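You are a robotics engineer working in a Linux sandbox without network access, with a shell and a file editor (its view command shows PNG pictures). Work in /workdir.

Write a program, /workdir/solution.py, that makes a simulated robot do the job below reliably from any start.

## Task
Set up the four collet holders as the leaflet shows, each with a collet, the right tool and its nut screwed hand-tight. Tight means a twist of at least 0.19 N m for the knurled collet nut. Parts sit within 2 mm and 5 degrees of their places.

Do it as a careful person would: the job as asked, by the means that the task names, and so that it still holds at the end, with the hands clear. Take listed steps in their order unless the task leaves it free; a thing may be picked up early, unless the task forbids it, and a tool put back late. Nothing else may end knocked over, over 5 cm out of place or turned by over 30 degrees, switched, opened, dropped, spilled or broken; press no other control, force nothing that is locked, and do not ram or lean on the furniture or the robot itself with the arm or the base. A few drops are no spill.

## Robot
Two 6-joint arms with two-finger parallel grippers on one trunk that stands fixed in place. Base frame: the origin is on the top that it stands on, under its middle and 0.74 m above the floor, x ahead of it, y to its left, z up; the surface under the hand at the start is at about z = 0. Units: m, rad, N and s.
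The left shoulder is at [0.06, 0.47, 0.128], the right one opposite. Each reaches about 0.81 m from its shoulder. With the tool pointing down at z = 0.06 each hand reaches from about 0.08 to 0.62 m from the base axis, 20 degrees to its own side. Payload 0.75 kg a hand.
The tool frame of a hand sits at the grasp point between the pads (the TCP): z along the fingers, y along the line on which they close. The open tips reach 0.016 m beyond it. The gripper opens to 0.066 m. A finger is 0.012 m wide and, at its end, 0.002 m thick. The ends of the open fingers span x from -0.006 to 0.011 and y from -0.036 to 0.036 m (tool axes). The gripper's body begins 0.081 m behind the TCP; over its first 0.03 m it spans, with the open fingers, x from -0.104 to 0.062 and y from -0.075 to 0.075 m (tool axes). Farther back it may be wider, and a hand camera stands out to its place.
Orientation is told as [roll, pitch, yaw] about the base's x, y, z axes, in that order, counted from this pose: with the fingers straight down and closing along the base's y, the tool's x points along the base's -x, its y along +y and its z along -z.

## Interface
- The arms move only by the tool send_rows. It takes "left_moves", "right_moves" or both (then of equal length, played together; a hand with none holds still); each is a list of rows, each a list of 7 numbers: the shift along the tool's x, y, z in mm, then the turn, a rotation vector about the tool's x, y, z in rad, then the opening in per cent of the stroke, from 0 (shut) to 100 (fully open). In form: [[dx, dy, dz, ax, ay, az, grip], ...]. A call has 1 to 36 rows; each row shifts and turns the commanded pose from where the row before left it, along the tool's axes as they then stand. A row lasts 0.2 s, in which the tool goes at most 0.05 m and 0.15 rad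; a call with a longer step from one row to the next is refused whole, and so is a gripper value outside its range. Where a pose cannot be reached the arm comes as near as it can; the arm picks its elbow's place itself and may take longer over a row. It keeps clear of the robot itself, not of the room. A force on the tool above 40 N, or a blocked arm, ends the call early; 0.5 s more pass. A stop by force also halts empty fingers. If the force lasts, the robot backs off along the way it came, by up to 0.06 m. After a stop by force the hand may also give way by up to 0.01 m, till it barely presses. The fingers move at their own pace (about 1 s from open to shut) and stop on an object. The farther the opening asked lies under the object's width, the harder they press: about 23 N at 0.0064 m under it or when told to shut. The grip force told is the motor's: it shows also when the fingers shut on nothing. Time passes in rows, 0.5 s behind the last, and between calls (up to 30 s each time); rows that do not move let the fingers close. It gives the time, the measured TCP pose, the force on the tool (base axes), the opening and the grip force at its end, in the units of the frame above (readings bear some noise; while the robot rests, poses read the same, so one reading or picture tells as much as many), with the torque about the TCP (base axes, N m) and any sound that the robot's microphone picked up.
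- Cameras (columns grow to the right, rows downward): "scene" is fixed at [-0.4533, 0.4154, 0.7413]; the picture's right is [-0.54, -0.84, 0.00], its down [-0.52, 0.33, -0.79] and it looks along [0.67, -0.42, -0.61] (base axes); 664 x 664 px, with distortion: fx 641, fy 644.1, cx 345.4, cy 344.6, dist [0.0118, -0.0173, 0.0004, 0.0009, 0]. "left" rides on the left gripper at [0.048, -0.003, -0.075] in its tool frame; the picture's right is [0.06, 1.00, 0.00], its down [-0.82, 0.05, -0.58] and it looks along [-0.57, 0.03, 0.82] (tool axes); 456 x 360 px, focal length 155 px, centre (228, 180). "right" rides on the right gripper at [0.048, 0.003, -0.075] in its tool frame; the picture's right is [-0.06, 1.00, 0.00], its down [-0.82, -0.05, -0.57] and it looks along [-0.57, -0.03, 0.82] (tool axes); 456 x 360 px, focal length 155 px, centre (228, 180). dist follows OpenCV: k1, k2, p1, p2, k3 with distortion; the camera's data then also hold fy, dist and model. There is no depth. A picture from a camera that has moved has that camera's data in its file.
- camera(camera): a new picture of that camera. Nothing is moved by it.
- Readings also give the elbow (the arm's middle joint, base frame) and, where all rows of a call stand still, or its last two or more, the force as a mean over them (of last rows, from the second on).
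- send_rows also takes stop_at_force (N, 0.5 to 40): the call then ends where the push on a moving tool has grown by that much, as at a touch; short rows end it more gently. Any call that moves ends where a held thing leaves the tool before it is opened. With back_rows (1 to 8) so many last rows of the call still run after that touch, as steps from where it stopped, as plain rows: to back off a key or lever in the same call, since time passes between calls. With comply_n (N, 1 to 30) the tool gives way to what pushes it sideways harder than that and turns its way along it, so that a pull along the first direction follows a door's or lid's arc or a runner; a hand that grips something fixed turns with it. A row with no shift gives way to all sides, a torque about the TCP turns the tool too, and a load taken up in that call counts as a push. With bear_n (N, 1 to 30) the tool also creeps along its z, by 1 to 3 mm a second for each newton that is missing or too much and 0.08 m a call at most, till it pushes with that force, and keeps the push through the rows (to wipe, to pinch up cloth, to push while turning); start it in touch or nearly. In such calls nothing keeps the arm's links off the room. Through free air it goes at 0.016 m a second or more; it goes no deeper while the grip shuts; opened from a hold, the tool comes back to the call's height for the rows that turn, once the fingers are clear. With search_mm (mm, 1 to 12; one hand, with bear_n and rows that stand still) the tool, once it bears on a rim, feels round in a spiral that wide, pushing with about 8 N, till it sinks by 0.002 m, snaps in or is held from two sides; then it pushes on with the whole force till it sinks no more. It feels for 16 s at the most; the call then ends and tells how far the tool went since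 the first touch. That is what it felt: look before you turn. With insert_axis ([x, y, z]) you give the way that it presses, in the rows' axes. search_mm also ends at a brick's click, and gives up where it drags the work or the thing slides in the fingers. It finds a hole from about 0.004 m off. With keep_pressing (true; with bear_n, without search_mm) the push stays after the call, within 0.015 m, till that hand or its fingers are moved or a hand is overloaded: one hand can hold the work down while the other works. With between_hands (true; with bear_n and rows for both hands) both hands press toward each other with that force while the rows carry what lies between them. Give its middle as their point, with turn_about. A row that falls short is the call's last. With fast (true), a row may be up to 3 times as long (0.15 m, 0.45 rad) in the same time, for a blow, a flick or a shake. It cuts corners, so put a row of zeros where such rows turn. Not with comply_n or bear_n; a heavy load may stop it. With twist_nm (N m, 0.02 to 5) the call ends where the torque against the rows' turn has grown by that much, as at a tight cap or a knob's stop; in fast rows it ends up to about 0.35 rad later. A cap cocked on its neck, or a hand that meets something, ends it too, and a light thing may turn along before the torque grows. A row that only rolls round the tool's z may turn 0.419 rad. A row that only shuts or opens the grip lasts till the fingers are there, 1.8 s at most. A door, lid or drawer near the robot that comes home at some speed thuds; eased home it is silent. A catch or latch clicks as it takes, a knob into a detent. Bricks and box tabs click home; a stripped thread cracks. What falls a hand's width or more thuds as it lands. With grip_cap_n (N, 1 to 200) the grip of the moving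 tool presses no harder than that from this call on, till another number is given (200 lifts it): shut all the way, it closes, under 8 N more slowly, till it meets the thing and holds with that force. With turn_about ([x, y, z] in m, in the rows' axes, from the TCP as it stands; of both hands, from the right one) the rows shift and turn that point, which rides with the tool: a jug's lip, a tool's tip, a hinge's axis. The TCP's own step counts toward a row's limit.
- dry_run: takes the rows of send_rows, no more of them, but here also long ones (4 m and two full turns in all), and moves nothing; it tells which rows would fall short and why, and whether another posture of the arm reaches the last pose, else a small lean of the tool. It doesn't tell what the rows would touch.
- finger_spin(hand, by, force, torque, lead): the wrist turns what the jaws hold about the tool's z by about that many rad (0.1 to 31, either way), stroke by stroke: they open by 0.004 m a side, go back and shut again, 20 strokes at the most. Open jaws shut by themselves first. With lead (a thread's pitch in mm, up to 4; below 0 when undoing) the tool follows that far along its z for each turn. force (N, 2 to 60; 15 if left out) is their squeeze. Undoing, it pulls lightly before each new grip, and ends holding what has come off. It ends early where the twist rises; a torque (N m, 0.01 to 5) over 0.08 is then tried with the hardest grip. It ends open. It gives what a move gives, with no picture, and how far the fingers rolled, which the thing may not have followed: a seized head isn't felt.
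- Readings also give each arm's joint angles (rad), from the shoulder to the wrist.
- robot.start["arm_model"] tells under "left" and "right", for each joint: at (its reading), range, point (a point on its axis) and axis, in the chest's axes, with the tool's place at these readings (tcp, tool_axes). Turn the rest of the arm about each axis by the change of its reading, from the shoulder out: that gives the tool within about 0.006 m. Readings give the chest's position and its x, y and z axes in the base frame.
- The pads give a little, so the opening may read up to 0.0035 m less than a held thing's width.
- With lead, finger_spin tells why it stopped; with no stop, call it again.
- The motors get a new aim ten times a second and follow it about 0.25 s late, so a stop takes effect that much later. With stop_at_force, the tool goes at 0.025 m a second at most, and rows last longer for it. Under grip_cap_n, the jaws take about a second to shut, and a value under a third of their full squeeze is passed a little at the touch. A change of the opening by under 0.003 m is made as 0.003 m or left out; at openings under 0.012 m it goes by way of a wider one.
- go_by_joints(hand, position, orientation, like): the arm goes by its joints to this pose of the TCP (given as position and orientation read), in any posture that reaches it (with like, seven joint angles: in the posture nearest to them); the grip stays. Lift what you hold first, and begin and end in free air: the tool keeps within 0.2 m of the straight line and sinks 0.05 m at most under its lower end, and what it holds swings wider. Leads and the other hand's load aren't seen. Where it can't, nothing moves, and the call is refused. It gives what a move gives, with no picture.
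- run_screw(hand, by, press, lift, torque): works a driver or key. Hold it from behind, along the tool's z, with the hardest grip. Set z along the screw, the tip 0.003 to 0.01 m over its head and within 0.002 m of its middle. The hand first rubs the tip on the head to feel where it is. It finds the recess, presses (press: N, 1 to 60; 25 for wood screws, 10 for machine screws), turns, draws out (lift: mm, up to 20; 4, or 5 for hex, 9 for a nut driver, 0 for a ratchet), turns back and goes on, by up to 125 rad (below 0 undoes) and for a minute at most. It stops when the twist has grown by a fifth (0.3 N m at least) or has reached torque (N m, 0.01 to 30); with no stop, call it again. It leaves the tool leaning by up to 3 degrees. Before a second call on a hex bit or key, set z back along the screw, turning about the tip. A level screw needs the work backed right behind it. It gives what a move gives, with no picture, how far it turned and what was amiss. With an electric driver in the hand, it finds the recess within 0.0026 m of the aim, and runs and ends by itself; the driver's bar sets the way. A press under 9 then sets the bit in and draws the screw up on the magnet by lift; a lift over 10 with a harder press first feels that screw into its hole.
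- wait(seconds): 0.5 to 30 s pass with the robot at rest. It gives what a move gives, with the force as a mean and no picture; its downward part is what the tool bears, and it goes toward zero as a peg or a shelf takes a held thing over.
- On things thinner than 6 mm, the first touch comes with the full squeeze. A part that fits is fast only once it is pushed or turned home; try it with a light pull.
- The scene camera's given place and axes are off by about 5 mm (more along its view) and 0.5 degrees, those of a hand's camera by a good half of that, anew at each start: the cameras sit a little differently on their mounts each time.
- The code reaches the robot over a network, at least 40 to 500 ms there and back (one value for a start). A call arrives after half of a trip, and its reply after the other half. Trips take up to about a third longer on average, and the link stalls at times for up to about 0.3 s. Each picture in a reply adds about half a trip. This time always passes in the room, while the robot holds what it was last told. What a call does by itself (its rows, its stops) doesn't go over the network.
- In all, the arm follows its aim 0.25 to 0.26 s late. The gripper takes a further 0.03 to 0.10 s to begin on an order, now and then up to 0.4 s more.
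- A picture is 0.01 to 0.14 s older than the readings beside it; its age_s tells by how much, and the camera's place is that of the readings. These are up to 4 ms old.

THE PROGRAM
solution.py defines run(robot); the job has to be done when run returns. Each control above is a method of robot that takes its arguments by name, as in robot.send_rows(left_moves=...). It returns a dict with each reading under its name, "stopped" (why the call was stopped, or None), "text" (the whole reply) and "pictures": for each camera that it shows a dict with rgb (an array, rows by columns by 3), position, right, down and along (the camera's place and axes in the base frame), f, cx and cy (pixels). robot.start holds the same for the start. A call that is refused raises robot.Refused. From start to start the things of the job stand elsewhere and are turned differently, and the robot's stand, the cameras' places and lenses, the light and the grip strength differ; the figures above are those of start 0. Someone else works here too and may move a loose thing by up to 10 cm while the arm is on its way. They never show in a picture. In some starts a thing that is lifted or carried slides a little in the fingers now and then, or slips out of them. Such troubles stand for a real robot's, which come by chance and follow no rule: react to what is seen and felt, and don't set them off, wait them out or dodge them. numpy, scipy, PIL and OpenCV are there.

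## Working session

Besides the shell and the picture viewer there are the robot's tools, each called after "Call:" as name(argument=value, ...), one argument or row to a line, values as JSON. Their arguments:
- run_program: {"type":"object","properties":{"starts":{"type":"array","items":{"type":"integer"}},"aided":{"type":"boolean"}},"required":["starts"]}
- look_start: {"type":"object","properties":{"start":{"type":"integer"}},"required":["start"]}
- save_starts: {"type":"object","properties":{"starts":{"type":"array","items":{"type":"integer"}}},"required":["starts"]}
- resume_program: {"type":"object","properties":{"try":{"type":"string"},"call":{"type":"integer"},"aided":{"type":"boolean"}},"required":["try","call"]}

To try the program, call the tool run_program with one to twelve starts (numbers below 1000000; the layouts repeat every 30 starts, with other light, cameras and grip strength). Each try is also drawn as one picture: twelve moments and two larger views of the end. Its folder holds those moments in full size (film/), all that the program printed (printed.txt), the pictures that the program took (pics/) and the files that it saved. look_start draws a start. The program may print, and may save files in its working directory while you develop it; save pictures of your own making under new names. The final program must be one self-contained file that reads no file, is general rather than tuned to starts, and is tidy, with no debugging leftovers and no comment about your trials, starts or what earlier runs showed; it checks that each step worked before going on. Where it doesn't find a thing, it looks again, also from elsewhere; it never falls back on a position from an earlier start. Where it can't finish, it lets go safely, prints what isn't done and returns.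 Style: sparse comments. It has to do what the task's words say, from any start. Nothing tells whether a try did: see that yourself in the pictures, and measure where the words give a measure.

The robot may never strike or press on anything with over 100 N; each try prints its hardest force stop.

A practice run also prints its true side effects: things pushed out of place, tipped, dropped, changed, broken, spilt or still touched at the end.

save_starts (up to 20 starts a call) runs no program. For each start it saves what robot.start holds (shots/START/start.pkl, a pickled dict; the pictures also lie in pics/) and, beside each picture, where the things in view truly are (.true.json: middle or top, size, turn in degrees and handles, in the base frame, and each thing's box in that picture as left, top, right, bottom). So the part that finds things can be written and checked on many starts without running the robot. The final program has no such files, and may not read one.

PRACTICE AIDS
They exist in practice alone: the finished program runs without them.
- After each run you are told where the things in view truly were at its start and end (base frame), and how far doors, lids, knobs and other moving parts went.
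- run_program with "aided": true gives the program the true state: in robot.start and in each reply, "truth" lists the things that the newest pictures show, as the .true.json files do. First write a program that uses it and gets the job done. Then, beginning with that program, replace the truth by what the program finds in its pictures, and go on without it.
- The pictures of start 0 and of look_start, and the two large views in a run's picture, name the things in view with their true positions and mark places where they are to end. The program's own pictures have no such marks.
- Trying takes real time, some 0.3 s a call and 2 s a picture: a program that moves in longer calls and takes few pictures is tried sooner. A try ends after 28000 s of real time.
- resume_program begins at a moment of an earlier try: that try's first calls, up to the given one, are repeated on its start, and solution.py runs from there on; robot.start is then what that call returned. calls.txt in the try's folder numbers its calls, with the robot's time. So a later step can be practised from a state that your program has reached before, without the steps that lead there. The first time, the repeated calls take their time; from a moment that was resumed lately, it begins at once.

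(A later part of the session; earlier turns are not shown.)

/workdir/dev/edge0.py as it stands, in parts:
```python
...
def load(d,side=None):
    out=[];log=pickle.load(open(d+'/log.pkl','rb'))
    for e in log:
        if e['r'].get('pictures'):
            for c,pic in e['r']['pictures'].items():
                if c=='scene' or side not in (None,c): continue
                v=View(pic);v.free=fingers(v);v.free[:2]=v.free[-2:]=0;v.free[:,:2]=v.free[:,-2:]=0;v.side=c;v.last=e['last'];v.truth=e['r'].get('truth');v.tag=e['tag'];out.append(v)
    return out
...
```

View /workdir/v/a.png

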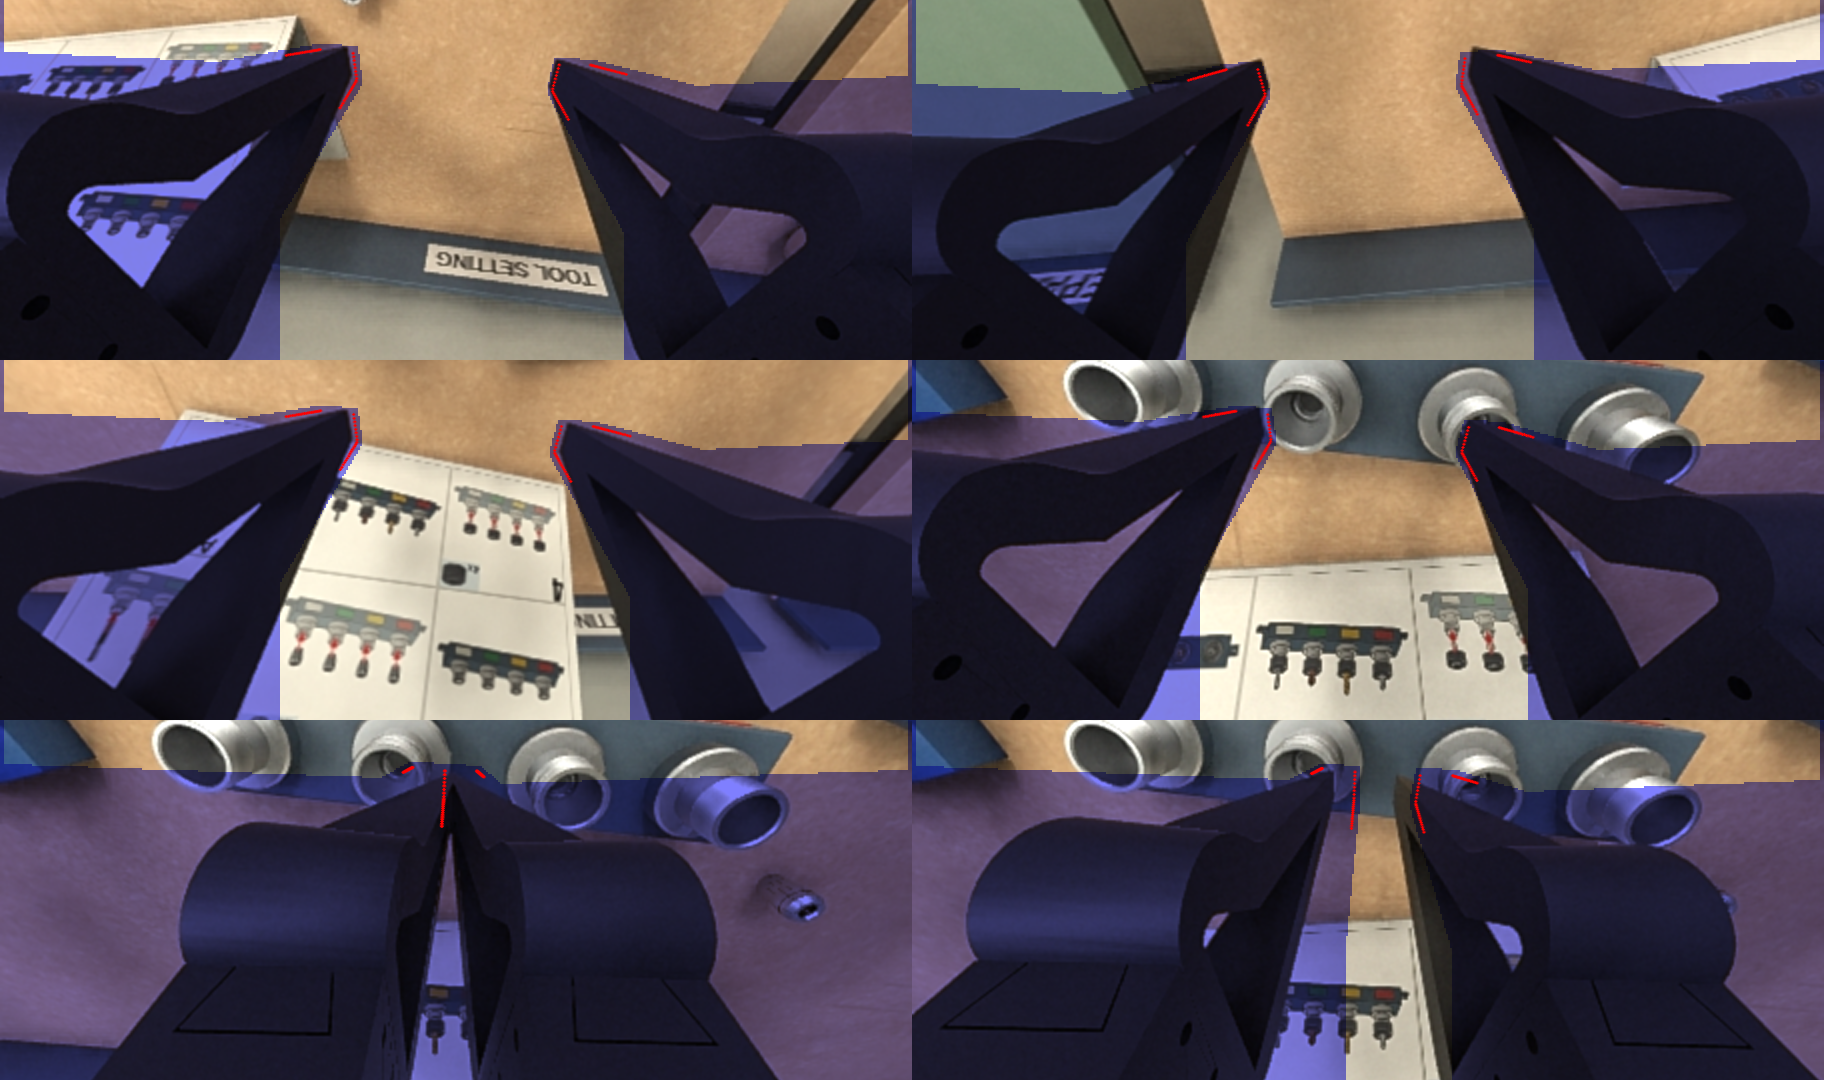

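```bash
cd /workdir && ls -la . dev runs && cat dev/p1.py
```

```text
.:
total 40
drwxr-xr-x  8 agent agent 4096 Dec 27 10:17 .
drwxr-xr-x 22 root  root  4096 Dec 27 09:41 ..
drwxr-xr-x  2 agent agent 4096 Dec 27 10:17 dev
drwxr-xr-x  2 agent agent 4096 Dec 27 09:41 pics
drwxr-xr-x 18 agent agent 4096 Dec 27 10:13 runs
drwxr-xr-x 42 agent agent 4096 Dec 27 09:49 shots
-rw-r--r--  1 agent agent 3812 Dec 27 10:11 solution.py
drwxr-xr-x  3 agent agent 4096 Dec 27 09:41 start0
drwxr-xr-x  2 agent agent 4096 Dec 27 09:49 v

dev:
total 236
drwxr-xr-x 2 agent agent   4096 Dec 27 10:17 .
drwxr-xr-x 8 agent agent   4096 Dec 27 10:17 ..
-rw-r--r-- 1 agent agent    623 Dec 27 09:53 an1.py
-rw-r--r-- 1 agent agent    477 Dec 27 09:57 an2.py
-rw-r--r-- 1 agent agent   1034 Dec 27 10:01 an3.py
-rw-r--r-- 1 agent agent   1778 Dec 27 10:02 an4.py
-rw-r--r-- 1 agent agent   1717 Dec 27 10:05 an5.py
-rw-r--r-- 1 agent agent   1060 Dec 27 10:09 an6.py
-rw-r--r-- 1 agent agent   1264 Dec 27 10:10 an7.py
-rw-r--r-- 1 agent agent   1978 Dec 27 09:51 base.py
-rw-r--r-- 1 agent agent 161989 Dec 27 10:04 cal0.pkl
-rw-r--r-- 1 agent agent   5689 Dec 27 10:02 edge0.py
-rw-r--r-- 1 agent agent   1319 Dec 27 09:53 kin.py
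-rw-r--r-- 1 agent agent  14358 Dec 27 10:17 p1.py
-rw-r--r-- 1 agent agent   1537 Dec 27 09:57 plot.py
-rw-r--r-- 1 agent agent      0 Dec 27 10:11 quiet.txt
-rw-r--r-- 1 agent agent   2388 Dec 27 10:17 t1.py

runs:
total 72
drwxr-xr-x 18 agent agent 4096 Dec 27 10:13 .
drwxr-xr-x  8 agent agent 4096 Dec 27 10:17 ..
drwxr-xr-x  4 agent agent 4096 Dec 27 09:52 003_start0
drwxr-xr-x  4 agent agent 4096 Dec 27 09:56 004_start0
drwxr-xr-x  4 agent agent 4096 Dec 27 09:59 005_start0
drwxr-xr-x  4 agent agent 4096 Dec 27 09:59 005_start13
drwxr-xr-x  4 agent agent 4096 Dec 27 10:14 006_start61
drwxr-xr-x  4 agent agent 4096 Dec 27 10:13 006_start62
drwxr-xr-x  4 agent agent 4096 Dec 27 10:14 006_start63
drwxr-xr-x  4 agent agent 4096 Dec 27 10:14 006_start64
drwxr-xr-x  4 agent agent 4096 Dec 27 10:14 006_start66
drwxr-xr-x  4 agent agent 4096 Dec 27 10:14 006_start67
drwxr-xr-x  4 agent agent 4096 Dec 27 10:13 006_start68
drwxr-xr-x  4 agent agent 4096 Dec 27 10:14 006_start70
drwxr-xr-x  4 agent agent 4096 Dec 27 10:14 006_start71
drwxr-xr-x  4 agent agent 4096 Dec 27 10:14 006_start78
drwxr-xr-x  4 agent agent 4096 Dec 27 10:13 006_start84
drwxr-xr-x  4 agent agent 4096 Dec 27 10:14 006_start86
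"""Sets up the four collet holders: collets first, then tools, then nuts, as on the leaflet."""
import cv2
import numpy as np
from numpy.linalg import norm
from scipy.spatial.transform import Rotation

MM = 0.001
DEG = np.pi / 180
UP = np.array([0.0, 0.0, 1.0])

RACK = (0.0332, 0.160, 0.035)       # half width, half length, height
PITCH = 0.080
FLANGE_R, FLANGE_Z = 0.025, 0.0472
NOSE_R, MOUTH_R, NOSE_Z = 0.0152, 0.0126, 0.0771

ANY, BRIGHTER, DARKER, WARMER, COLDER = range(5)    # how the outer side of an edge differs


# ---------------------------------------------------------------- geometry

def turn(vector):
    return cv2.Rodrigues(np.asarray(vector, float))[0]


def turn_of(matrix):
    return Rotation.from_matrix(matrix).as_rotvec()


def unit(vector):
    return vector / (norm(vector, axis=-1, keepdims=True) + 1e-12)


def cross(a, b):
    return a[..., [1, 2, 0]] * b[..., [2, 0, 1]] - a[..., [2, 0, 1]] * b[..., [1, 2, 0]]


def level(point, z=0.0):
    return np.array([point[0], point[1], z])


def heading(angle):
    return np.array([np.cos(angle), np.sin(angle), 0.0])


def bearing(vector):
    return np.arctan2(vector[1], vector[0])


def wrap(angle):
    return (angle + np.pi) % (2 * np.pi) - np.pi


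class Pose:
    def __init__(self, p, R):
        self.p, self.R = np.asarray(p, float), np.asarray(R, float)

    def __matmul__(self, other):
        return Pose(self.out(other.p), self.R @ other.R)

    def out(self, points):
        return points @ self.R.T + self.p

    def into(self, points):
        return (points - self.p) @ self.R

    def inverse(self):
        return Pose(-self.p @ self.R, self.R.T)

    def moved(self, step):
        return Pose(self.p + step[:3], turn(step[3:6]) @ self.R if len(step) > 3 else self.R)

    def step_to(self, other):
        return np.r_[other.p - self.p, turn_of(other.R @ self.R.T)]


def attitude(yaw, lean=0.0):
    """Hand axes with the camera facing along yaw and the fingers swung that way by lean."""
    return turn([0, 0, yaw]) @ turn([0, -lean, 0]) @ np.diag([-1.0, 1.0, -1.0])


def standing(x, y, yaw=0.0, z=0.0):
    return Pose([x, y, z], turn([0, 0, yaw]))


# ---------------------------------------------------------------- outlines
# An outline has a row for each sample: point (3), tangent (3), weight, contrast.
# Tangents run anticlockwise as seen, so that the outer side is on their right.

def samples(points, tangents, weight, contrast):
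    out = np.empty((len(points), 8))
    out[:, :3], out[:, 3:6], out[:, 6], out[:, 7] = points, tangents, weight, contrast
    return out


def segment(a, b, count, weight=1.0, contrast=ANY):
    a, b = np.asarray(a, float), np.asarray(b, float)
    return samples(a + (b - a) * (np.arange(count)[:, None] + 0.5) / count, unit(b - a), weight, contrast)


def ring(centre, radius, count, weight=1.0, contrast=ANY):
    angle = np.arange(count) * 2 * np.pi / count
    x, y, z = np.cos(angle), np.sin(angle), np.zeros(count)
    return samples(centre + radius * np.c_[x, y, z], np.c_[-y, x, z], weight, contrast)


def facing(outline, eye):
    """Cosine between a level outline's outer side and the way to the eye."""
    return (cross(outline[:, 3:6], UP) * unit(eye - outline[:, :3])).sum(1)


def flanks(centre, low, high, eye, count, weight=1.0, contrast=ANY):
    """Side contours of an upright cone; low and high are (radius, z)."""
    (r0, z0), (r1, z1) = low, high
    away = eye - centre
    cosine = (r0 + (r1 - r0) * (eye[2] - z0) / (z1 - z0)) / (norm(away[:2]) + 1e-9)
    spread = np.arccos(np.clip(cosine, -1, 1))
    lines = []
    for side in (1, -1):
        out = heading(bearing(away) + side * spread)
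        ends = [level(centre, z0) + r0 * out, level(centre, z1) + r1 * out][::side]
        lines.append(segment(*ends, count, weight * (abs(cosine) < 0.9), contrast))
    return np.vstack(lines)


def box_outline(half_x, half_y, height, eye, gap):
    corners = np.array([[half_x, half_y, 0], [-half_x, half_y, 0], [-half_x, -half_y, 0], [half_x, -half_y, 0]])
    lines = []
    for a, b in zip(corners, np.roll(corners, -1, 0)):
        seen = cross(b - a, UP) @ (eye - a) > 0
        count = round(norm(b - a) / gap)
        lines.append(segment(a, b, count, 0.6 * seen, WARMER))
        lines.append(segment(a + height * UP, b + height * UP, count, 1.0 - seen, WARMER))
    return np.vstack(lines)


def hide(outline, eye, posts):
    """Drops what lies behind upright cylinders, given as (centre, radius, bottom, top)."""
    points = outline[:, :3]
    sight = eye - points
    rise = np.where(abs(sight[:, 2]) < 1e-6, 1e-6, sight[:, 2])
    for centre, radius, bottom, top in posts:
        ends = np.sort(np.clip((np.array([[bottom], [top]]) - points[:, 2]) / rise, 0, 1), 0)
        offset = centre[:2] - points[:, :2]
        t = np.clip((offset * sight[:, :2]).sum(1) / ((sight[:, :2] ** 2).sum(1) + 1e-12), *ends)
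        outline[(ends[1] > 0.004) & (norm(t[:, None] * sight[:, :2] - offset, axis=1) < radius), 6] = 0
    return outline


def holder_place(index):
    return np.array([0.0, (1.5 - index) * PITCH, 0.0])


def rack_outline(eye, loads=(None,) * 4):
    """In the rack's frame; loads gives the cylinders that stand on each holder."""
    lines, posts = [box_outline(*RACK, eye, 0.006)], []
    for index, load in enumerate(loads):
        place = holder_place(index)
        lines.append(ring(place + FLANGE_Z * UP, FLANGE_R, 40, 1.0, DARKER))
        lines.append(ring(place + NOSE_Z * UP, NOSE_R, 32, 0.7, DARKER))
        lines.append(ring(place + NOSE_Z * UP, MOUTH_R, 32, 0.0 if load else 1.0, BRIGHTER))
        posts += [(place, FLANGE_R + MM, RACK[2], FLANGE_Z), (place, NOSE_R + MM, FLANGE_Z, NOSE_Z)]
        posts += [(place, *cylinder) for cylinder in load or ()]
    return hide(np.vstack(lines), eye, posts)


FINGER = np.array([[-11.5, 0, -40], [-1, 0, 16], [7, 0, 16], [7, 1.2, 16], [21.5, 20, -26]]) * MM


def finger_corners(width, side):
    return (FINGER + [0, width / 2, 0]) * [1, side, 1]


def finger_outline(width):
    lines = []
    for side in (1, -1):
        root, far, near, edge, back = finger_corners(width, side)
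        for a, b, count in (((root + 2 * far) / 3, far, 14), (far, near, 8), (edge, (edge + back) / 2, 20)):
            lines.append(segment(*[a, b][::side], count, 1.0, BRIGHTER))
    return np.vstack(lines)


# ---------------------------------------------------------------- pictures

def lookup(image, pixels):
    flat = pixels.reshape(-1, 2).astype(np.float32)
    count = len(flat)
    flat = np.resize(flat, (count // 1024 + 1, 1024, 2))
    values = cv2.remap(image, flat, None, cv2.INTER_LINEAR)
    return values.reshape(-1, *image.shape[2:])[:count].reshape(*pixels.shape[:-1], *image.shape[2:])


class Picture:
    """A hand camera's picture, with its colours taken relative to the bench top."""

    def __init__(self, data, width):
        self.f, self.centre = data["f"], np.array([data["cx"], data["cy"]]) - 0.5
        self.width = width
        rgb = cv2.GaussianBlur(data["rgb"].astype(np.float32), (0, 0), 0.5) + 4
        wood = (rgb[..., 0] > 1.3 * rgb[..., 2]) & (rgb[..., 0] > rgb[..., 1]) & (rgb[..., 1] > 70)
        self.colour = rgb / (np.median(rgb[wood], 0) if wood.sum() > 500 else np.float32([200, 155, 110]))
        self.light = self.colour.mean(2)
        self.cold = (self.colour[..., 2] - self.colour[..., 0]) / (self.colour[..., 2] + self.colour[..., 0])
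        self.free = np.zeros(rgb.shape[:2], np.float32)
        self.free[2:-2, 2:-2] = 1
        self.pose = None

    def pixels(self, points):
        return points[..., :2] / np.maximum(points[..., 2:], 0.005) * self.f + self.centre

    def project(self, points):
        return self.pixels(self.pose.into(points))

    def on_plane(self, pixels, z):
        flat = (pixels - self.centre) / self.f
        rays = np.concatenate([flat, np.ones_like(flat[..., :1])], -1) @ self.pose.R.T
        return self.pose.p + rays * (z - self.pose.p[2]) / np.minimum(rays[..., 2:], -1e-3)

    def mask_fingers(self, mount):
        mask = np.zeros(self.free.shape, np.uint8)
        for side in (1, -1):
            corners = self.pixels(mount.into(finger_corners(self.width, side)))
            rim, bottom = self.centre[0] + side * 400, 2 * self.centre[1] + 1
            shape = np.vstack([corners, [rim, corners[-1, 1] - 12], [rim, bottom], [corners[0, 0], bottom]])
            cv2.fillPoly(mask, [np.round(shape * 16).astype(np.int32)], 1, shift=4)
        self.free[cv2.dilate(mask, np.ones((5, 5), np.uint8)) > 0] = 0

    def trace(self, outline, frame):
        """Pixels and outward normals of an outline whose frame is given in camera axes."""
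        points = frame.out(outline[:, :3])
        pixels = self.pixels(points)
        along = unit(self.pixels(points + 1e-4 * outline[:, 3:6] @ frame.R.T) - pixels)
        return pixels, np.c_[-along[:, 1], along[:, 0]]

    def contrast(self, pixels, normals, kind, reach):
        step = lookup(self.colour, pixels + reach * normals) - lookup(self.colour, pixels - reach * normals)
        lighter, warmer = step.sum(-1), step[..., 0] - step[..., 2]
        right = np.choose(kind.astype(int), [1.0, lighter, -lighter, warmer, -warmer]) > 0
        return np.sqrt((step ** 2).sum(-1) / 3) * right * (lookup(self.free, pixels) > 0.99)

    def edges(self, pixels, normals, kind, window):
        """Distance along each normal to the likeliest edge, and that edge's clearness."""
        offsets = np.arange(-2.5 * window - 0.5, 2.5 * window + 0.6, 0.25)
        profile = self.contrast(pixels[:, None] + offsets[:, None] * normals[:, None], normals[:, None],
                                kind[:, None], 0.6)
        before, middle, after = profile[:, :-2], profile[:, 1:-1], profile[:, 2:]
        peaks = middle * ((middle >= before) & (middle > after) & (before > 0) & (after > 0))
        best = (np.minimum(peaks, 0.3) * np.exp(-0.5 * (offsets[1:-1] / window) ** 2)).argmax(1)
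        a, b, c, peak = (values[np.arange(len(best)), best] for values in (before, middle, after, peaks))
        shift = np.clip((a - c) / (2 * (a - 2 * b + c) - 1e-9), -0.5, 0.5)
        return offsets[best + 1] + 0.25 * shift, np.clip((peak - 0.025) / 0.1, 0, 1)


class Fit:
    """Fits model(x) -> (outline, its frame in camera axes) to a picture; x starts at 0 with covariance prior."""

    def __init__(self, picture, model, prior, tries=3, noise=1.0):
        self.picture, self.model, self.noise = picture, model, noise
        self.prior = np.diag(np.square(prior)) if np.ndim(prior) == 1 else prior
        results = [self.refine(x) for x in self.seeds(tries)]
        _, self.score, self.seen, self.x, self.information = max(results, key=lambda result: result[0])

    def linearise(self, x):
        outline, frame = self.model(x)
        pixels, normals = self.picture.trace(outline, frame)
        slopes = []
        for step in np.eye(len(x)) * 1e-5:
            other, frame = self.model(x + step)
            slopes.append((self.picture.pixels(frame.out(other[:, :3])) - pixels) * 1e5)
        keep = (outline[:, 6] > 0) & (abs(pixels - self.picture.centre) < self.picture.centre + 15).all(1)
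        return outline[keep], pixels[keep], normals[keep], np.stack(slopes, -1)[keep]

    def seeds(self, count):
        """Best places on a grid over the three directions in which the outline is least certain."""
        start = np.zeros(len(self.prior))
        outline, pixels, normals, slopes = self.linearise(start)
        if len(outline) < 8:
            return [start]
        root = np.linalg.cholesky(self.prior)
        across = np.einsum("ni,nij->nj", normals, slopes) @ root
        _, spans, modes = np.linalg.svd(across / np.sqrt(len(across)), full_matrices=False)
        spans, modes = spans[:3], modes[:3]
        gap = max(0.8, (np.prod(np.maximum(5.5 * spans, 1)) / 3000) ** (1 / len(spans)))
        axes = [np.arange(-n, n + 1) * gap / max(span, 1e-9) for span in spans for n in [int(2.8 * span / gap)]]
        grid = np.stack(np.meshgrid(*axes), -1).reshape(-1, len(axes))
        grid = grid[norm(grid, axis=1) < 3.3]
        places = grid @ modes @ root.T
        some = slice(None, None, len(outline) // 160 + 1)
        moved = pixels[some] + np.einsum("nij,kj->kni", slopes[some], places)
        strength = self.picture.contrast(moved, normals[some], outline[some, 7], max(1.0, 0.7 * gap))
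        score = np.minimum(strength, 0.3) @ outline[some, 6] * (1 - 0.01 * (grid ** 2).sum(1))
        chosen = []
        while len(chosen) < count and score.max() > 0:
            best = score.argmax()
            chosen.append(places[best])
            score[norm((grid - grid[best]) * spans, axis=1) < 1.9 * gap] = 0
        return chosen or [start]

    def refine(self, x):
        stiffness = np.linalg.inv(self.prior)
        for window in (2.2, 1.8, 1.4, 1.1, 0.9, 0.8):
            outline, pixels, normals, slopes = self.linearise(x)
            if len(outline) < 8:
                return -np.inf, 0.0, 0.0, x, 0 * stiffness
            miss, clear = self.picture.edges(pixels, normals, outline[:, 7], window)
            across = np.einsum("ni,nij->nj", normals, slopes)
            step = np.zeros(len(x))
            for _ in range(3):
                weight = outline[:, 6] * clear / (1 + ((miss - across @ step) / (0.7 * window)) ** 2)
                information = across.T @ (across * weight[:, None]) / self.noise ** 2
                step = np.linalg.solve(information + stiffness,
                                       across.T @ (weight * miss) / self.noise ** 2 - stiffness @ x)
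            x = x + step
        seen = outline[:, 6] @ (lookup(self.picture.free, pixels) > 0.99)
        support = outline[:, 6] @ (clear * np.exp(-0.5 * ((miss - across @ step) / 0.7) ** 2))
        return support - 0.5 * x @ stiffness @ x, support / (seen + 1e-9), seen, x, information

    def spread(self):
        return np.sqrt(np.diag(np.linalg.inv(self.information + np.linalg.inv(self.prior))))


def given_pose(data):
    axes = np.c_[data["right"], data["down"], data["along"]]
    return Pose(data["position"], Rotation.from_matrix(axes).as_matrix())


def read_pose(reply, side):
    angles = Rotation.from_euler("xyz", reply[side + "_orientation"])
    return Pose(reply[side + "_position"], angles.as_matrix() @ attitude(0))
```

```bash
cd /workdir && cat dev/t1.py dev/kin.py dev/base.py dev/plot.py && cat solution.py | tail -40
```

```text
import sys,pickle,glob; sys.path.insert(0,'dev')
import p1
from p1 import *
from plot import grid
np.set_printoptions(suppress=True,precision=2,linewidth=200)
def show(pic,outs,f=2,box=None):
    im=cv2.resize(np.clip(pic.colour*[200,160,115],0,255)[...,::-1].astype(np.uint8)*1,None,fx=f,fy=f,interpolation=cv2.INTER_CUBIC)
    im[cv2.resize(pic.free,None,fx=f,fy=f)<.5]//=np.uint8([1,2,2])
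    for o,fr in outs:
        uv,n=pic.trace(o,fr)
        for (a,b),k,m in zip(uv,o[:,6],n):
            if k>0 and abs(a)<2000 and abs(b)<2000:
                c=(int(((a+.5)*f-.5)*16),int(((b+.5)*f-.5)*16));cv2.circle(im,c,14,(0,0,255),-1,cv2.LINE_AA,4)
    return im if box is None else im[box[1]*f:box[3]*f,box[0]*f:box[2]*f]
if __name__=='__main__':
    D=[]
    for n in range(0,40,3):
        s=pickle.load(open(f'shots/{n}/start.pkl','rb'))
        for side in ('left','right'):
            d=s['pictures'][side];D.append((n,side,Picture(d,s[side+'_gripper_width']),read_pose(s,side).inverse()@given_pose(d)))
    for e in pickle.load(open('runs/003_start0/log.pkl','rb')):
        if e['r'].get('pictures'):
            d=e['r']['pictures']['left'];D.append((0,'left',Picture(d,e['last']['left_gripper_width']),read_pose(e['last'],'left').inverse()@given_pose(d)))
    free=[(0,0),(1,0),(3,1),(4,0),(4,1)]
    p1.FINGER[4]=[.02,.03,-.026]
    for it in range(8):
        H=np.eye(5)*1e3;b=np.zeros(5);X=[]
        for n,side,pic,mount in D:
            F=Fit(pic,lambda x:(finger_outline(pic.width),mount.moved(x).inverse()),[.002]*3+[.003]*3,noise=.5);X.append(np.r_[F.x[:3]*1000,F.score])
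            o,fr=F.model(F.x);uv,nn=pic.trace(o,fr);d,c=pic.edges(uv,nn,o[:,7],2.5 if it<4 else 1);J=[]
            for k in free:
                p1.FINGER[k]+=1e-5;J.append(((pic.trace(*F.model(F.x))[0]-uv)*nn).sum(1)*1e5);p1.FINGER[k]-=1e-5
            J=np.array(J).T;c=c*(1 if pic.width>.06 else 10)
            H+=J.T@(J*c[:,None]);b+=J.T@(c*d)
        for k,v in zip(free,np.linalg.solve(H,b)): p1.FINGER[k]+=v
        print((p1.FINGER*1000).ravel(),np.mean(X,0),np.std(X,0))
    print(np.array(X).T)
    ims=[]
    for n,side,pic,mount in D[:3]+D[-4:-1]:
        F=Fit(pic,lambda x:(finger_outline(pic.width),mount.moved(x).inverse()),[.002]*3+[.003]*3,noise=.5);pic.mask_fingers(mount.moved(F.x))
        ims.append(show(pic,[F.model(F.x)],2,(0,120,456,300)))
    grid(ims,2,'v/a.png')
import numpy as np
from scipy.spatial.transform import Rotation as Rot
DOWN = np.diag([-1., 1., -1.])
def rot(rpy): return Rot.from_euler('xyz', rpy).as_matrix() @ DOWN
def expm(v): return Rot.from_rotvec(v).as_matrix()
def logm(R): return Rot.from_matrix(R).as_rotvec()
USE=[0,1,3,4,5,6]
class Kin:
    def __init__(s, start, side):
        m=start['arm_model'][side]; c=np.array(start['chest position'])
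        s.at=np.array(m['at'])[USE]; s.pt=np.array(m['point'])[USE]+c; s.ax=np.array(m['axis'])[USE]; s.ax/=np.linalg.norm(s.ax,axis=1)[:,None]
        s.tcp=np.array(m['tcp'])+c; s.R=Rot.from_matrix(np.array(m['tool_axes']).T).as_matrix()
    def fk(s,q,full=False):
        R=np.eye(3);t=np.zeros(3);P=[];A=[]
        for i in range(6):
            P.append(R@s.pt[i]+t);A.append(R@s.ax[i])
            E=expm(s.ax[i]*(q[i]-s.at[i]))
            t=t+R@(s.pt[i]-E@s.pt[i]);R=R@E
        p=R@s.tcp+t
        if full:
            P=np.array(P);A=np.array(A)
            return p,R@s.R,np.vstack([np.cross(A,p-P).T,A.T]),P,A
        return p,R@s.R
    def ik(s,p,R,q):
        q=np.array(q,float)
        for _ in range(30):
            a,B,J,_,_=s.fk(q,True)
            e=np.r_[p-a,logm(R@B.T)]
            if np.abs(e).max()<1e-7:break
            q+=np.linalg.solve(J.T@J+1e-6*np.eye(6),J.T@e)
        return q
import numpy as np, pickle, time
from scipy.spatial.transform import Rotation as Rot
DOWN = np.diag([-1., 1., -1.])
def rot(rpy): return Rot.from_euler('xyz', rpy).as_matrix() @ DOWN
LOG = []
class Arm:
    def __init__(s, robot, side):
        s.r, s.side = robot, side
        s.last = robot.start
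        s.p, s.R = s.read(); s.g = min(100, s.last[side+'_gripper_width']/0.066*100)
    def read(s):
        return np.array(s.last[s.side+'_position']), rot(s.last[s.side+'_orientation'])
    def rows(s, p, R, g, step=0.04, turn=0.13):
        dr = Rot.from_matrix(s.R.T @ R).as_rotvec()
        n = max(1, int(np.ceil(max(np.linalg.norm(p-s.p)/step, np.linalg.norm(dr)/turn))))
        out = []; Rk = s.R
        for k in range(n):
            out.append([*map(float, Rk.T @ (p-s.p)/n*1000), *map(float, dr/n), float(g)])
            Rk = Rk @ Rot.from_rotvec(dr/n).as_matrix()
        return out
    def go(s, p=None, R=None, g=None, step=0.04, hold=0, tag='', **kw):
        p = s.p if p is None else np.array(p, float); R = s.R if R is None else R; g = s.g if g is None else g
        rows = s.rows(p, R, g, step) + [[0,0,0,0,0,0,float(g)]]*hold
        s.last = s.r.send_rows(**{s.side+'_moves': rows}, **kw)
        s.p, s.R, s.g = p, R, g
        s.note(tag)
        return s.last
    def note(s, tag=''):
        q, Q = s.read(); l = s.last
        print(tag, s.side, 't', l['time_s'], 'cmd', s.p.round(4), 'err mm', ((q-s.p)*1000).round(1), 'deg', np.degrees(Rot.from_matrix(Q@s.R.T).as_rotvec()).round(2), 'F', l[s.side+'_ft_force'], 'T', l[s.side+'_wrist_torque'], 'w', l[s.side+'_gripper_width'], l[s.side+'_grasp_force'], l['stopped'], list(l.get('pictures', {})))
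        LOG.append(dict(tag=tag, side=s.side, cmd=(s.p, s.R), r=l))
    def look(s, tag='', cam=None):
        r = s.r.camera(camera=cam or s.side)
        LOG.append(dict(tag=tag, side=s.side, cmd=(s.p, s.R), r=r, last=s.last))
        return r
def dump(): pickle.dump(LOG, open('log.pkl', 'wb'))
import numpy as np, cv2
COL=[(200,0,0),(0,0,220),(0,150,0),(0,140,255),(160,0,160),(120,120,0),(0,0,0),(128,128,128)]
def panel(series,title='',w=600,h=300,lines=True):
    im=np.full((h,w,3),255,np.uint8)
    S=[(np.arange(len(s)),np.array(s,float)) if not isinstance(s,tuple) else (np.array(s[0],float),np.array(s[1],float)) for s in series]
    X=np.concatenate([s[0] for s in S]);Y=np.concatenate([s[1] for s in S])
    x0,x1,y0,y1=np.nanmin(X),np.nanmax(X)+1e-9,np.nanmin(Y),np.nanmax(Y)+1e-9
    f=lambda x,y:(int(50+(x-x0)/(x1-x0)*(w-60)),int(h-20-(y-y0)/(y1-y0)*(h-40)))
    for y in np.linspace(y0,y1,5):
        cv2.line(im,f(x0,y),f(x1,y),(225,225,225));cv2.putText(im,'%.3g'%y,(2,f(x0,y)[1]+4),0,.4,(0,0,0))
    for x in np.linspace(x0,x1,5): cv2.putText(im,'%.3g'%x,(f(x,y0)[0]-15,h-4),0,.4,(0,0,0))
    if y0<0<y1: cv2.line(im,f(x0,0),f(x1,0),(150,150,150))
    for i,(x,y) in enumerate(S):
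        P=[f(a,b) for a,b in zip(x,y) if np.isfinite(b)]
        for p in P: cv2.circle(im,p,2,COL[i%8],-1)
        if lines: cv2.polylines(im,[np.array(P)],False,COL[i%8],1)
    cv2.putText(im,title,(60,14),0,.5,(0,0,0));return im
def grid(ims,n,name=None):
    ims=list(ims)
    H=max(i.shape[0] for i in ims);W=max(i.shape[1] for i in ims)
    ims=[cv2.copyMakeBorder(i if i.ndim==3 else cv2.cvtColor(i,cv2.COLOR_GRAY2BGR),0,H-i.shape[0],0,W-i.shape[1],0) for i in ims]
    while len(ims)%n: ims.append(ims[0]*0)
    g=np.vstack([np.hstack(ims[i:i+n]) for i in range(0,len(ims),n)])
    if name: cv2.imwrite(name,g)
    return g
        s.r, s.side = robot, side
        s.last = robot.start
        s.p, s.R = s.read(); s.g = min(100, s.last[side+'_gripper_width']/0.066*100)
    def read(s):
        return np.array(s.last[s.side+'_position']), rot(s.last[s.side+'_orientation'])
    def rows(s, p, R, g, step=0.04, turn=0.13):
        dr = Rot.from_matrix(s.R.T @ R).as_rotvec()
        n = max(1, int(np.ceil(max(np.linalg.norm(p-s.p)/step, np.linalg.norm(dr)/turn))))
        out = []; Rk = s.R
        for k in range(n):
            out.append([*map(float, Rk.T @ (p-s.p)/n*1000), *map(float, dr/n), float(g)])
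            Rk = Rk @ Rot.from_rotvec(dr/n).as_matrix()
        return out
    def go(s, p=None, R=None, g=None, step=0.04, hold=0, tag='', **kw):
        p = s.p if p is None else np.array(p, float); R = s.R if R is None else R; g = s.g if g is None else g
        rows = s.rows(p, R, g, step) + [[0,0,0,0,0,0,float(g)]]*hold
        s.last = s.r.send_rows(**{s.side+'_moves': rows}, **kw)
        s.p, s.R, s.g = p, R, g
        s.note(tag)
        return s.last
    def note(s, tag=''):
        q, Q = s.read(); l = s.last
        print(tag, s.side, 't', l['time_s'], 'cmd', s.p.round(4), 'err mm', ((q-s.p)*1000).round(1), 'deg', np.degrees(Rot.from_matrix(Q@s.R.T).as_rotvec()).round(2), 'F', l[s.side+'_ft_force'], 'T', l[s.side+'_wrist_torque'], 'w', l[s.side+'_gripper_width'], l[s.side+'_grasp_force'], l['stopped'], list(l.get('pictures', {})))
        LOG.append(dict(tag=tag, side=s.side, cmd=(s.p, s.R), r=l))
    def look(s, tag='', cam=None):
        r = s.r.camera(camera=cam or s.side)
        LOG.append(dict(tag=tag, side=s.side, cmd=(s.p, s.R), r=r, last=s.last))
        return r
def dump(): pickle.dump(LOG, open('log.pkl', 'wb'))
def run(robot):
    import builtins
    builtins.print = lambda *a, **k: None
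    L, R = Arm(robot, 'left'), Arm(robot, 'right')
    R.go([0.3,-0.42,0.27]); 
    for A, s in ((L, 1), (R, -1)):
        poses = [(0.32,0.13,0.24,0,0,0),(0.30,0.07,0.16,0,0,-.5),(0.30,0.14,0.15,0,0,.5),(0.17,0.12,0.24,0,0,0),(0.22,0.16,0.25,0,0,-1.57),(0.24,0.33,0.25,0,0,-1.57)]
        for x,y,z,a,b,c in poses:
            A.go([x,s*y,z], rot([a*s,b,c*s]), hold=1); A.look()
        A.go([0.3,s*0.42,0.27], rot([0,0,0]))
    dump()
```

View /workdir/start0/pics/000_scene.png

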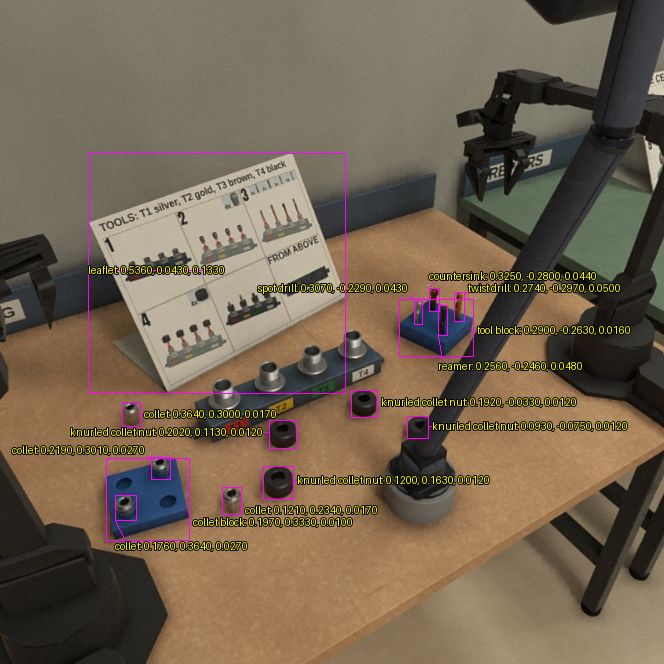

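```bash
cd /workdir && cat shots/0/pics/000_scene.true.json | python3 -c "
import json,sys
d=json.load(sys.stdin)
for t in (d if isinstance(d,list) else d.get('things',d)): print(t)
" | cut -c1-300
```

```text
{'name': 'collet', 'centre': [0.176, 0.364, 0.027], 'size': [0.025, 0.025, 0.034], 'yaw': -101.0, 'tilt': 0, 'foot_top_z': [0.01, 0.044], 'box': [115, 495, 136, 520]}
{'name': 'spot drill', 'centre': [0.307, -0.229, 0.043], 'size': [0.012, 0.012, 0.072], 'yaw': -71.0, 'tilt': 0, 'foot_top_z': [0.007, 0.079], 'box': [414, 301, 422, 324]}
{'name': 'collet', 'centre': [0.121, 0.234, 0.017], 'size': [0.025, 0.025, 0.034], 'yaw': -143.0, 'tilt': 0, 'foot_top_z': [0.0, 0.034], 'box': [222, 487, 241, 514]}
{'name': 'twist drill', 'centre': [0.274, -0.297, 0.05], 'size': [0.012, 0.012, 0.085], 'yaw': -31.0, 'tilt': 0, 'foot_top_z': [0.007, 0.092], 'box': [454, 292, 464, 321]}
{'name': 'collet', 'centre': [0.364, 0.3, 0.017], 'size': [0.025, 0.025, 0.034], 'yaw': -99.0, 'tilt': 0, 'foot_top_z': [0.0, 0.034], 'box': [122, 402, 140, 426]}
{'name': 'countersink', 'centre': [0.325, -0.28, 0.044], 'size': [0.016, 0.016, 0.073], 'yaw': 9.0, 'tilt': 0, 'foot_top_z': [0.007, 0.08], 'box': [429, 288, 439, 311]}
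{'name': 'collet', 'centre': [0.219, 0.301, 0.027], 'size': [0.025, 0.025, 0.034], 'yaw': -50.0, 'tilt': 0, 'foot_top_z': [0.01, 0.044], 'box': [151, 457, 170, 479]}
{'name': 'reamer', 'centre': [0.256, -0.246, 0.048], 'size': [0.012, 0.012, 0.081], 'yaw': 49.0, 'tilt': 0, 'foot_top_z': [0.007, 0.088], 'box': [438, 305, 447, 335]}
{'name': 'knurled collet nut', 'centre': [0.202, 0.113, 0.012], 'size': [0.042, 0.042, 0.024], 'yaw': 52.0, 'tilt': 0, 'foot_top_z': [0.0, 0.024], 'box': [269, 420, 296, 448]}
{'name': 'knurled collet nut', 'centre': [0.12, 0.163, 0.012], 'size': [0.042, 0.042, 0.024], 'yaw': 42.0, 'tilt': 0, 'foot_top_z': [0.0, 0.024], 'box': [263, 466, 293, 499]}
{'name': 'knurled collet nut', 'centre': [0.192, -0.033, 0.012], 'size': [0.042, 0.042, 0.024], 'yaw': -76.0, 'tilt': 0, 'foot_top_z': [0.0, 0.024], 'box': [351, 390, 377, 417]}
{'name': 'knurled collet nut', 'centre': [0.093, -0.075, 0.012], 'size': [0.042, 0.042, 0.024], 'yaw': -138.0, 'tilt': 0, 'foot_top_z': [0.0, 0.024], 'box': [407, 416, 428, 438]}
{'name': 'collet block', 'centre': [0.197, 0.333, 0.01], 'size': [0.1, 0.1, 0.02], 'yaw': -101.0, 'tilt': 0, 'foot_top_z': [0.0, 0.02], 'box': [106, 458, 189, 540]}
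{'name': 'tool block', 'centre': [0.29, -0.263, 0.016], 'size': [0.1, 0.1, 0.032], 'yaw': -71.0, 'tilt': 0, 'foot_top_z': [0.0, 0.032], 'box': [399, 299, 473, 356]}
{'name': 'leaflet', 'centre': [0.536, 0.043, 0.133], 'size': [0.42, 0.193, 0.265], 'yaw': -78.0, 'tilt': 0, 'foot_top_z': [0.0, 0.265], 'box': [88, 153, 345, 393]}
```

```bash
cd /workdir && sed -i 's/lines.append(segment(\*\[a, b\]\[::side\], count, 1.0, BRIGHTER))/lines.append(segment(*[a, b][::-side], count, 1.0, BRIGHTER))/' dev/p1.py && time python3 dev/t1.py
```

```text
[ -9.75   0.   -40.    -1.37   0.    16.     7.     0.    16.     7.    11.14  16.    16.84  20.33 -26.  ] [-0.07  0.31 -0.27  0.63] [1.74 1.86 2.69 0.08]
[ -9.57   0.   -40.    -1.03   0.    16.     7.     0.    16.     7.    10.13  16.    16.16  25.08 -26.  ] [0.15 0.32 0.29 0.83] [1.81 1.83 2.63 0.12]
[ -9.41   0.   -40.    -0.86   0.    16.     7.     0.    16.     7.     9.89  16.    15.85  27.02 -26.  ] [0.38 0.33 0.06 0.89] [1.82 1.82 2.66 0.11]
[ -9.33   0.   -40.    -0.76   0.    16.     7.     0.    16.     7.     9.97  16.    15.63  27.94 -26.  ] [ 0.49  0.32 -0.05  0.89] [1.84 1.82 2.66 0.11]
[ -9.39   0.   -40.    -0.66   0.    16.     7.     0.    16.     7.    10.01  16.    15.59  28.12 -26.  ] [ 0.54  0.33 -0.1   0.89] [1.84 1.82 2.68 0.11]
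[ -9.32   0.   -40.    -0.62   0.    16.     7.     0.    16.     7.    10.09  16.    15.58  28.16 -26.  ] [ 0.57  0.32 -0.16  0.89] [1.85 1.82 2.67 0.11]
[ -9.27   0.   -40.    -0.58   0.    16.     7.     0.    16.     7.    10.15  16.    15.59  28.21 -26.  ] [ 0.59  0.33 -0.19  0.89] [1.85 1.82 2.67 0.11]
[ -9.26   0.   -40.    -0.55   0.    16.     7.     0.    16.     7.    10.19  16.    15.61  28.28 -26.  ] [ 0.62  0.33 -0.2   0.89] [1.85 1.82 2.68 0.11]
[[ 0.44  0.16 -1.37  1.87  1.45  5.8   0.52  2.2  -1.36 -1.52 -0.51  0.45  1.64  0.97 -2.35  1.52 -1.06  0.12 -2.37 -1.28 -2.56  2.49 -1.1   1.97 -0.54  5.17  0.27  2.76  1.08  1.23  0.97  1.12
   1.8   0.57  1.02]
 [ 2.31 -0.33 -0.45 -2.63 -0.28  2.    1.1   0.51  0.99 -2.69  0.74 -1.6   1.55  2.4  -2.31 -1.09 -3.3   0.13 -1.22  2.41  0.05 -2.54 -2.47 -1.02  0.02  2.25  1.49 -0.21  2.53  2.84  2.21  2.73
   1.72  1.95  1.63]
 [-2.28 -0.17  3.    0.82  0.36 -4.81 -2.58  2.06  0.05  7.06 -3.17 -1.59  0.47  2.5   1.85 -4.27  0.32  0.15  5.07  3.2  -1.91 -3.01  3.17 -0.6  -1.8   0.74  2.76 -2.22 -2.   -3.15 -2.78 -2.98
   0.71  0.48 -2.37]
 [ 0.87  0.79  0.96  0.96  0.96  0.93  0.97  0.95  0.95  0.98  0.91  0.97  0.95  0.81  0.82  0.97  0.94  0.97  0.95  0.83  0.93  0.87  0.96  0.96  0.95  0.91  0.97  0.96  0.96  0.91  0.82  0.57
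   0.5   0.75  0.85]]
real	0m19.352s
user	0m19.107s
sys	0m0.327s
```

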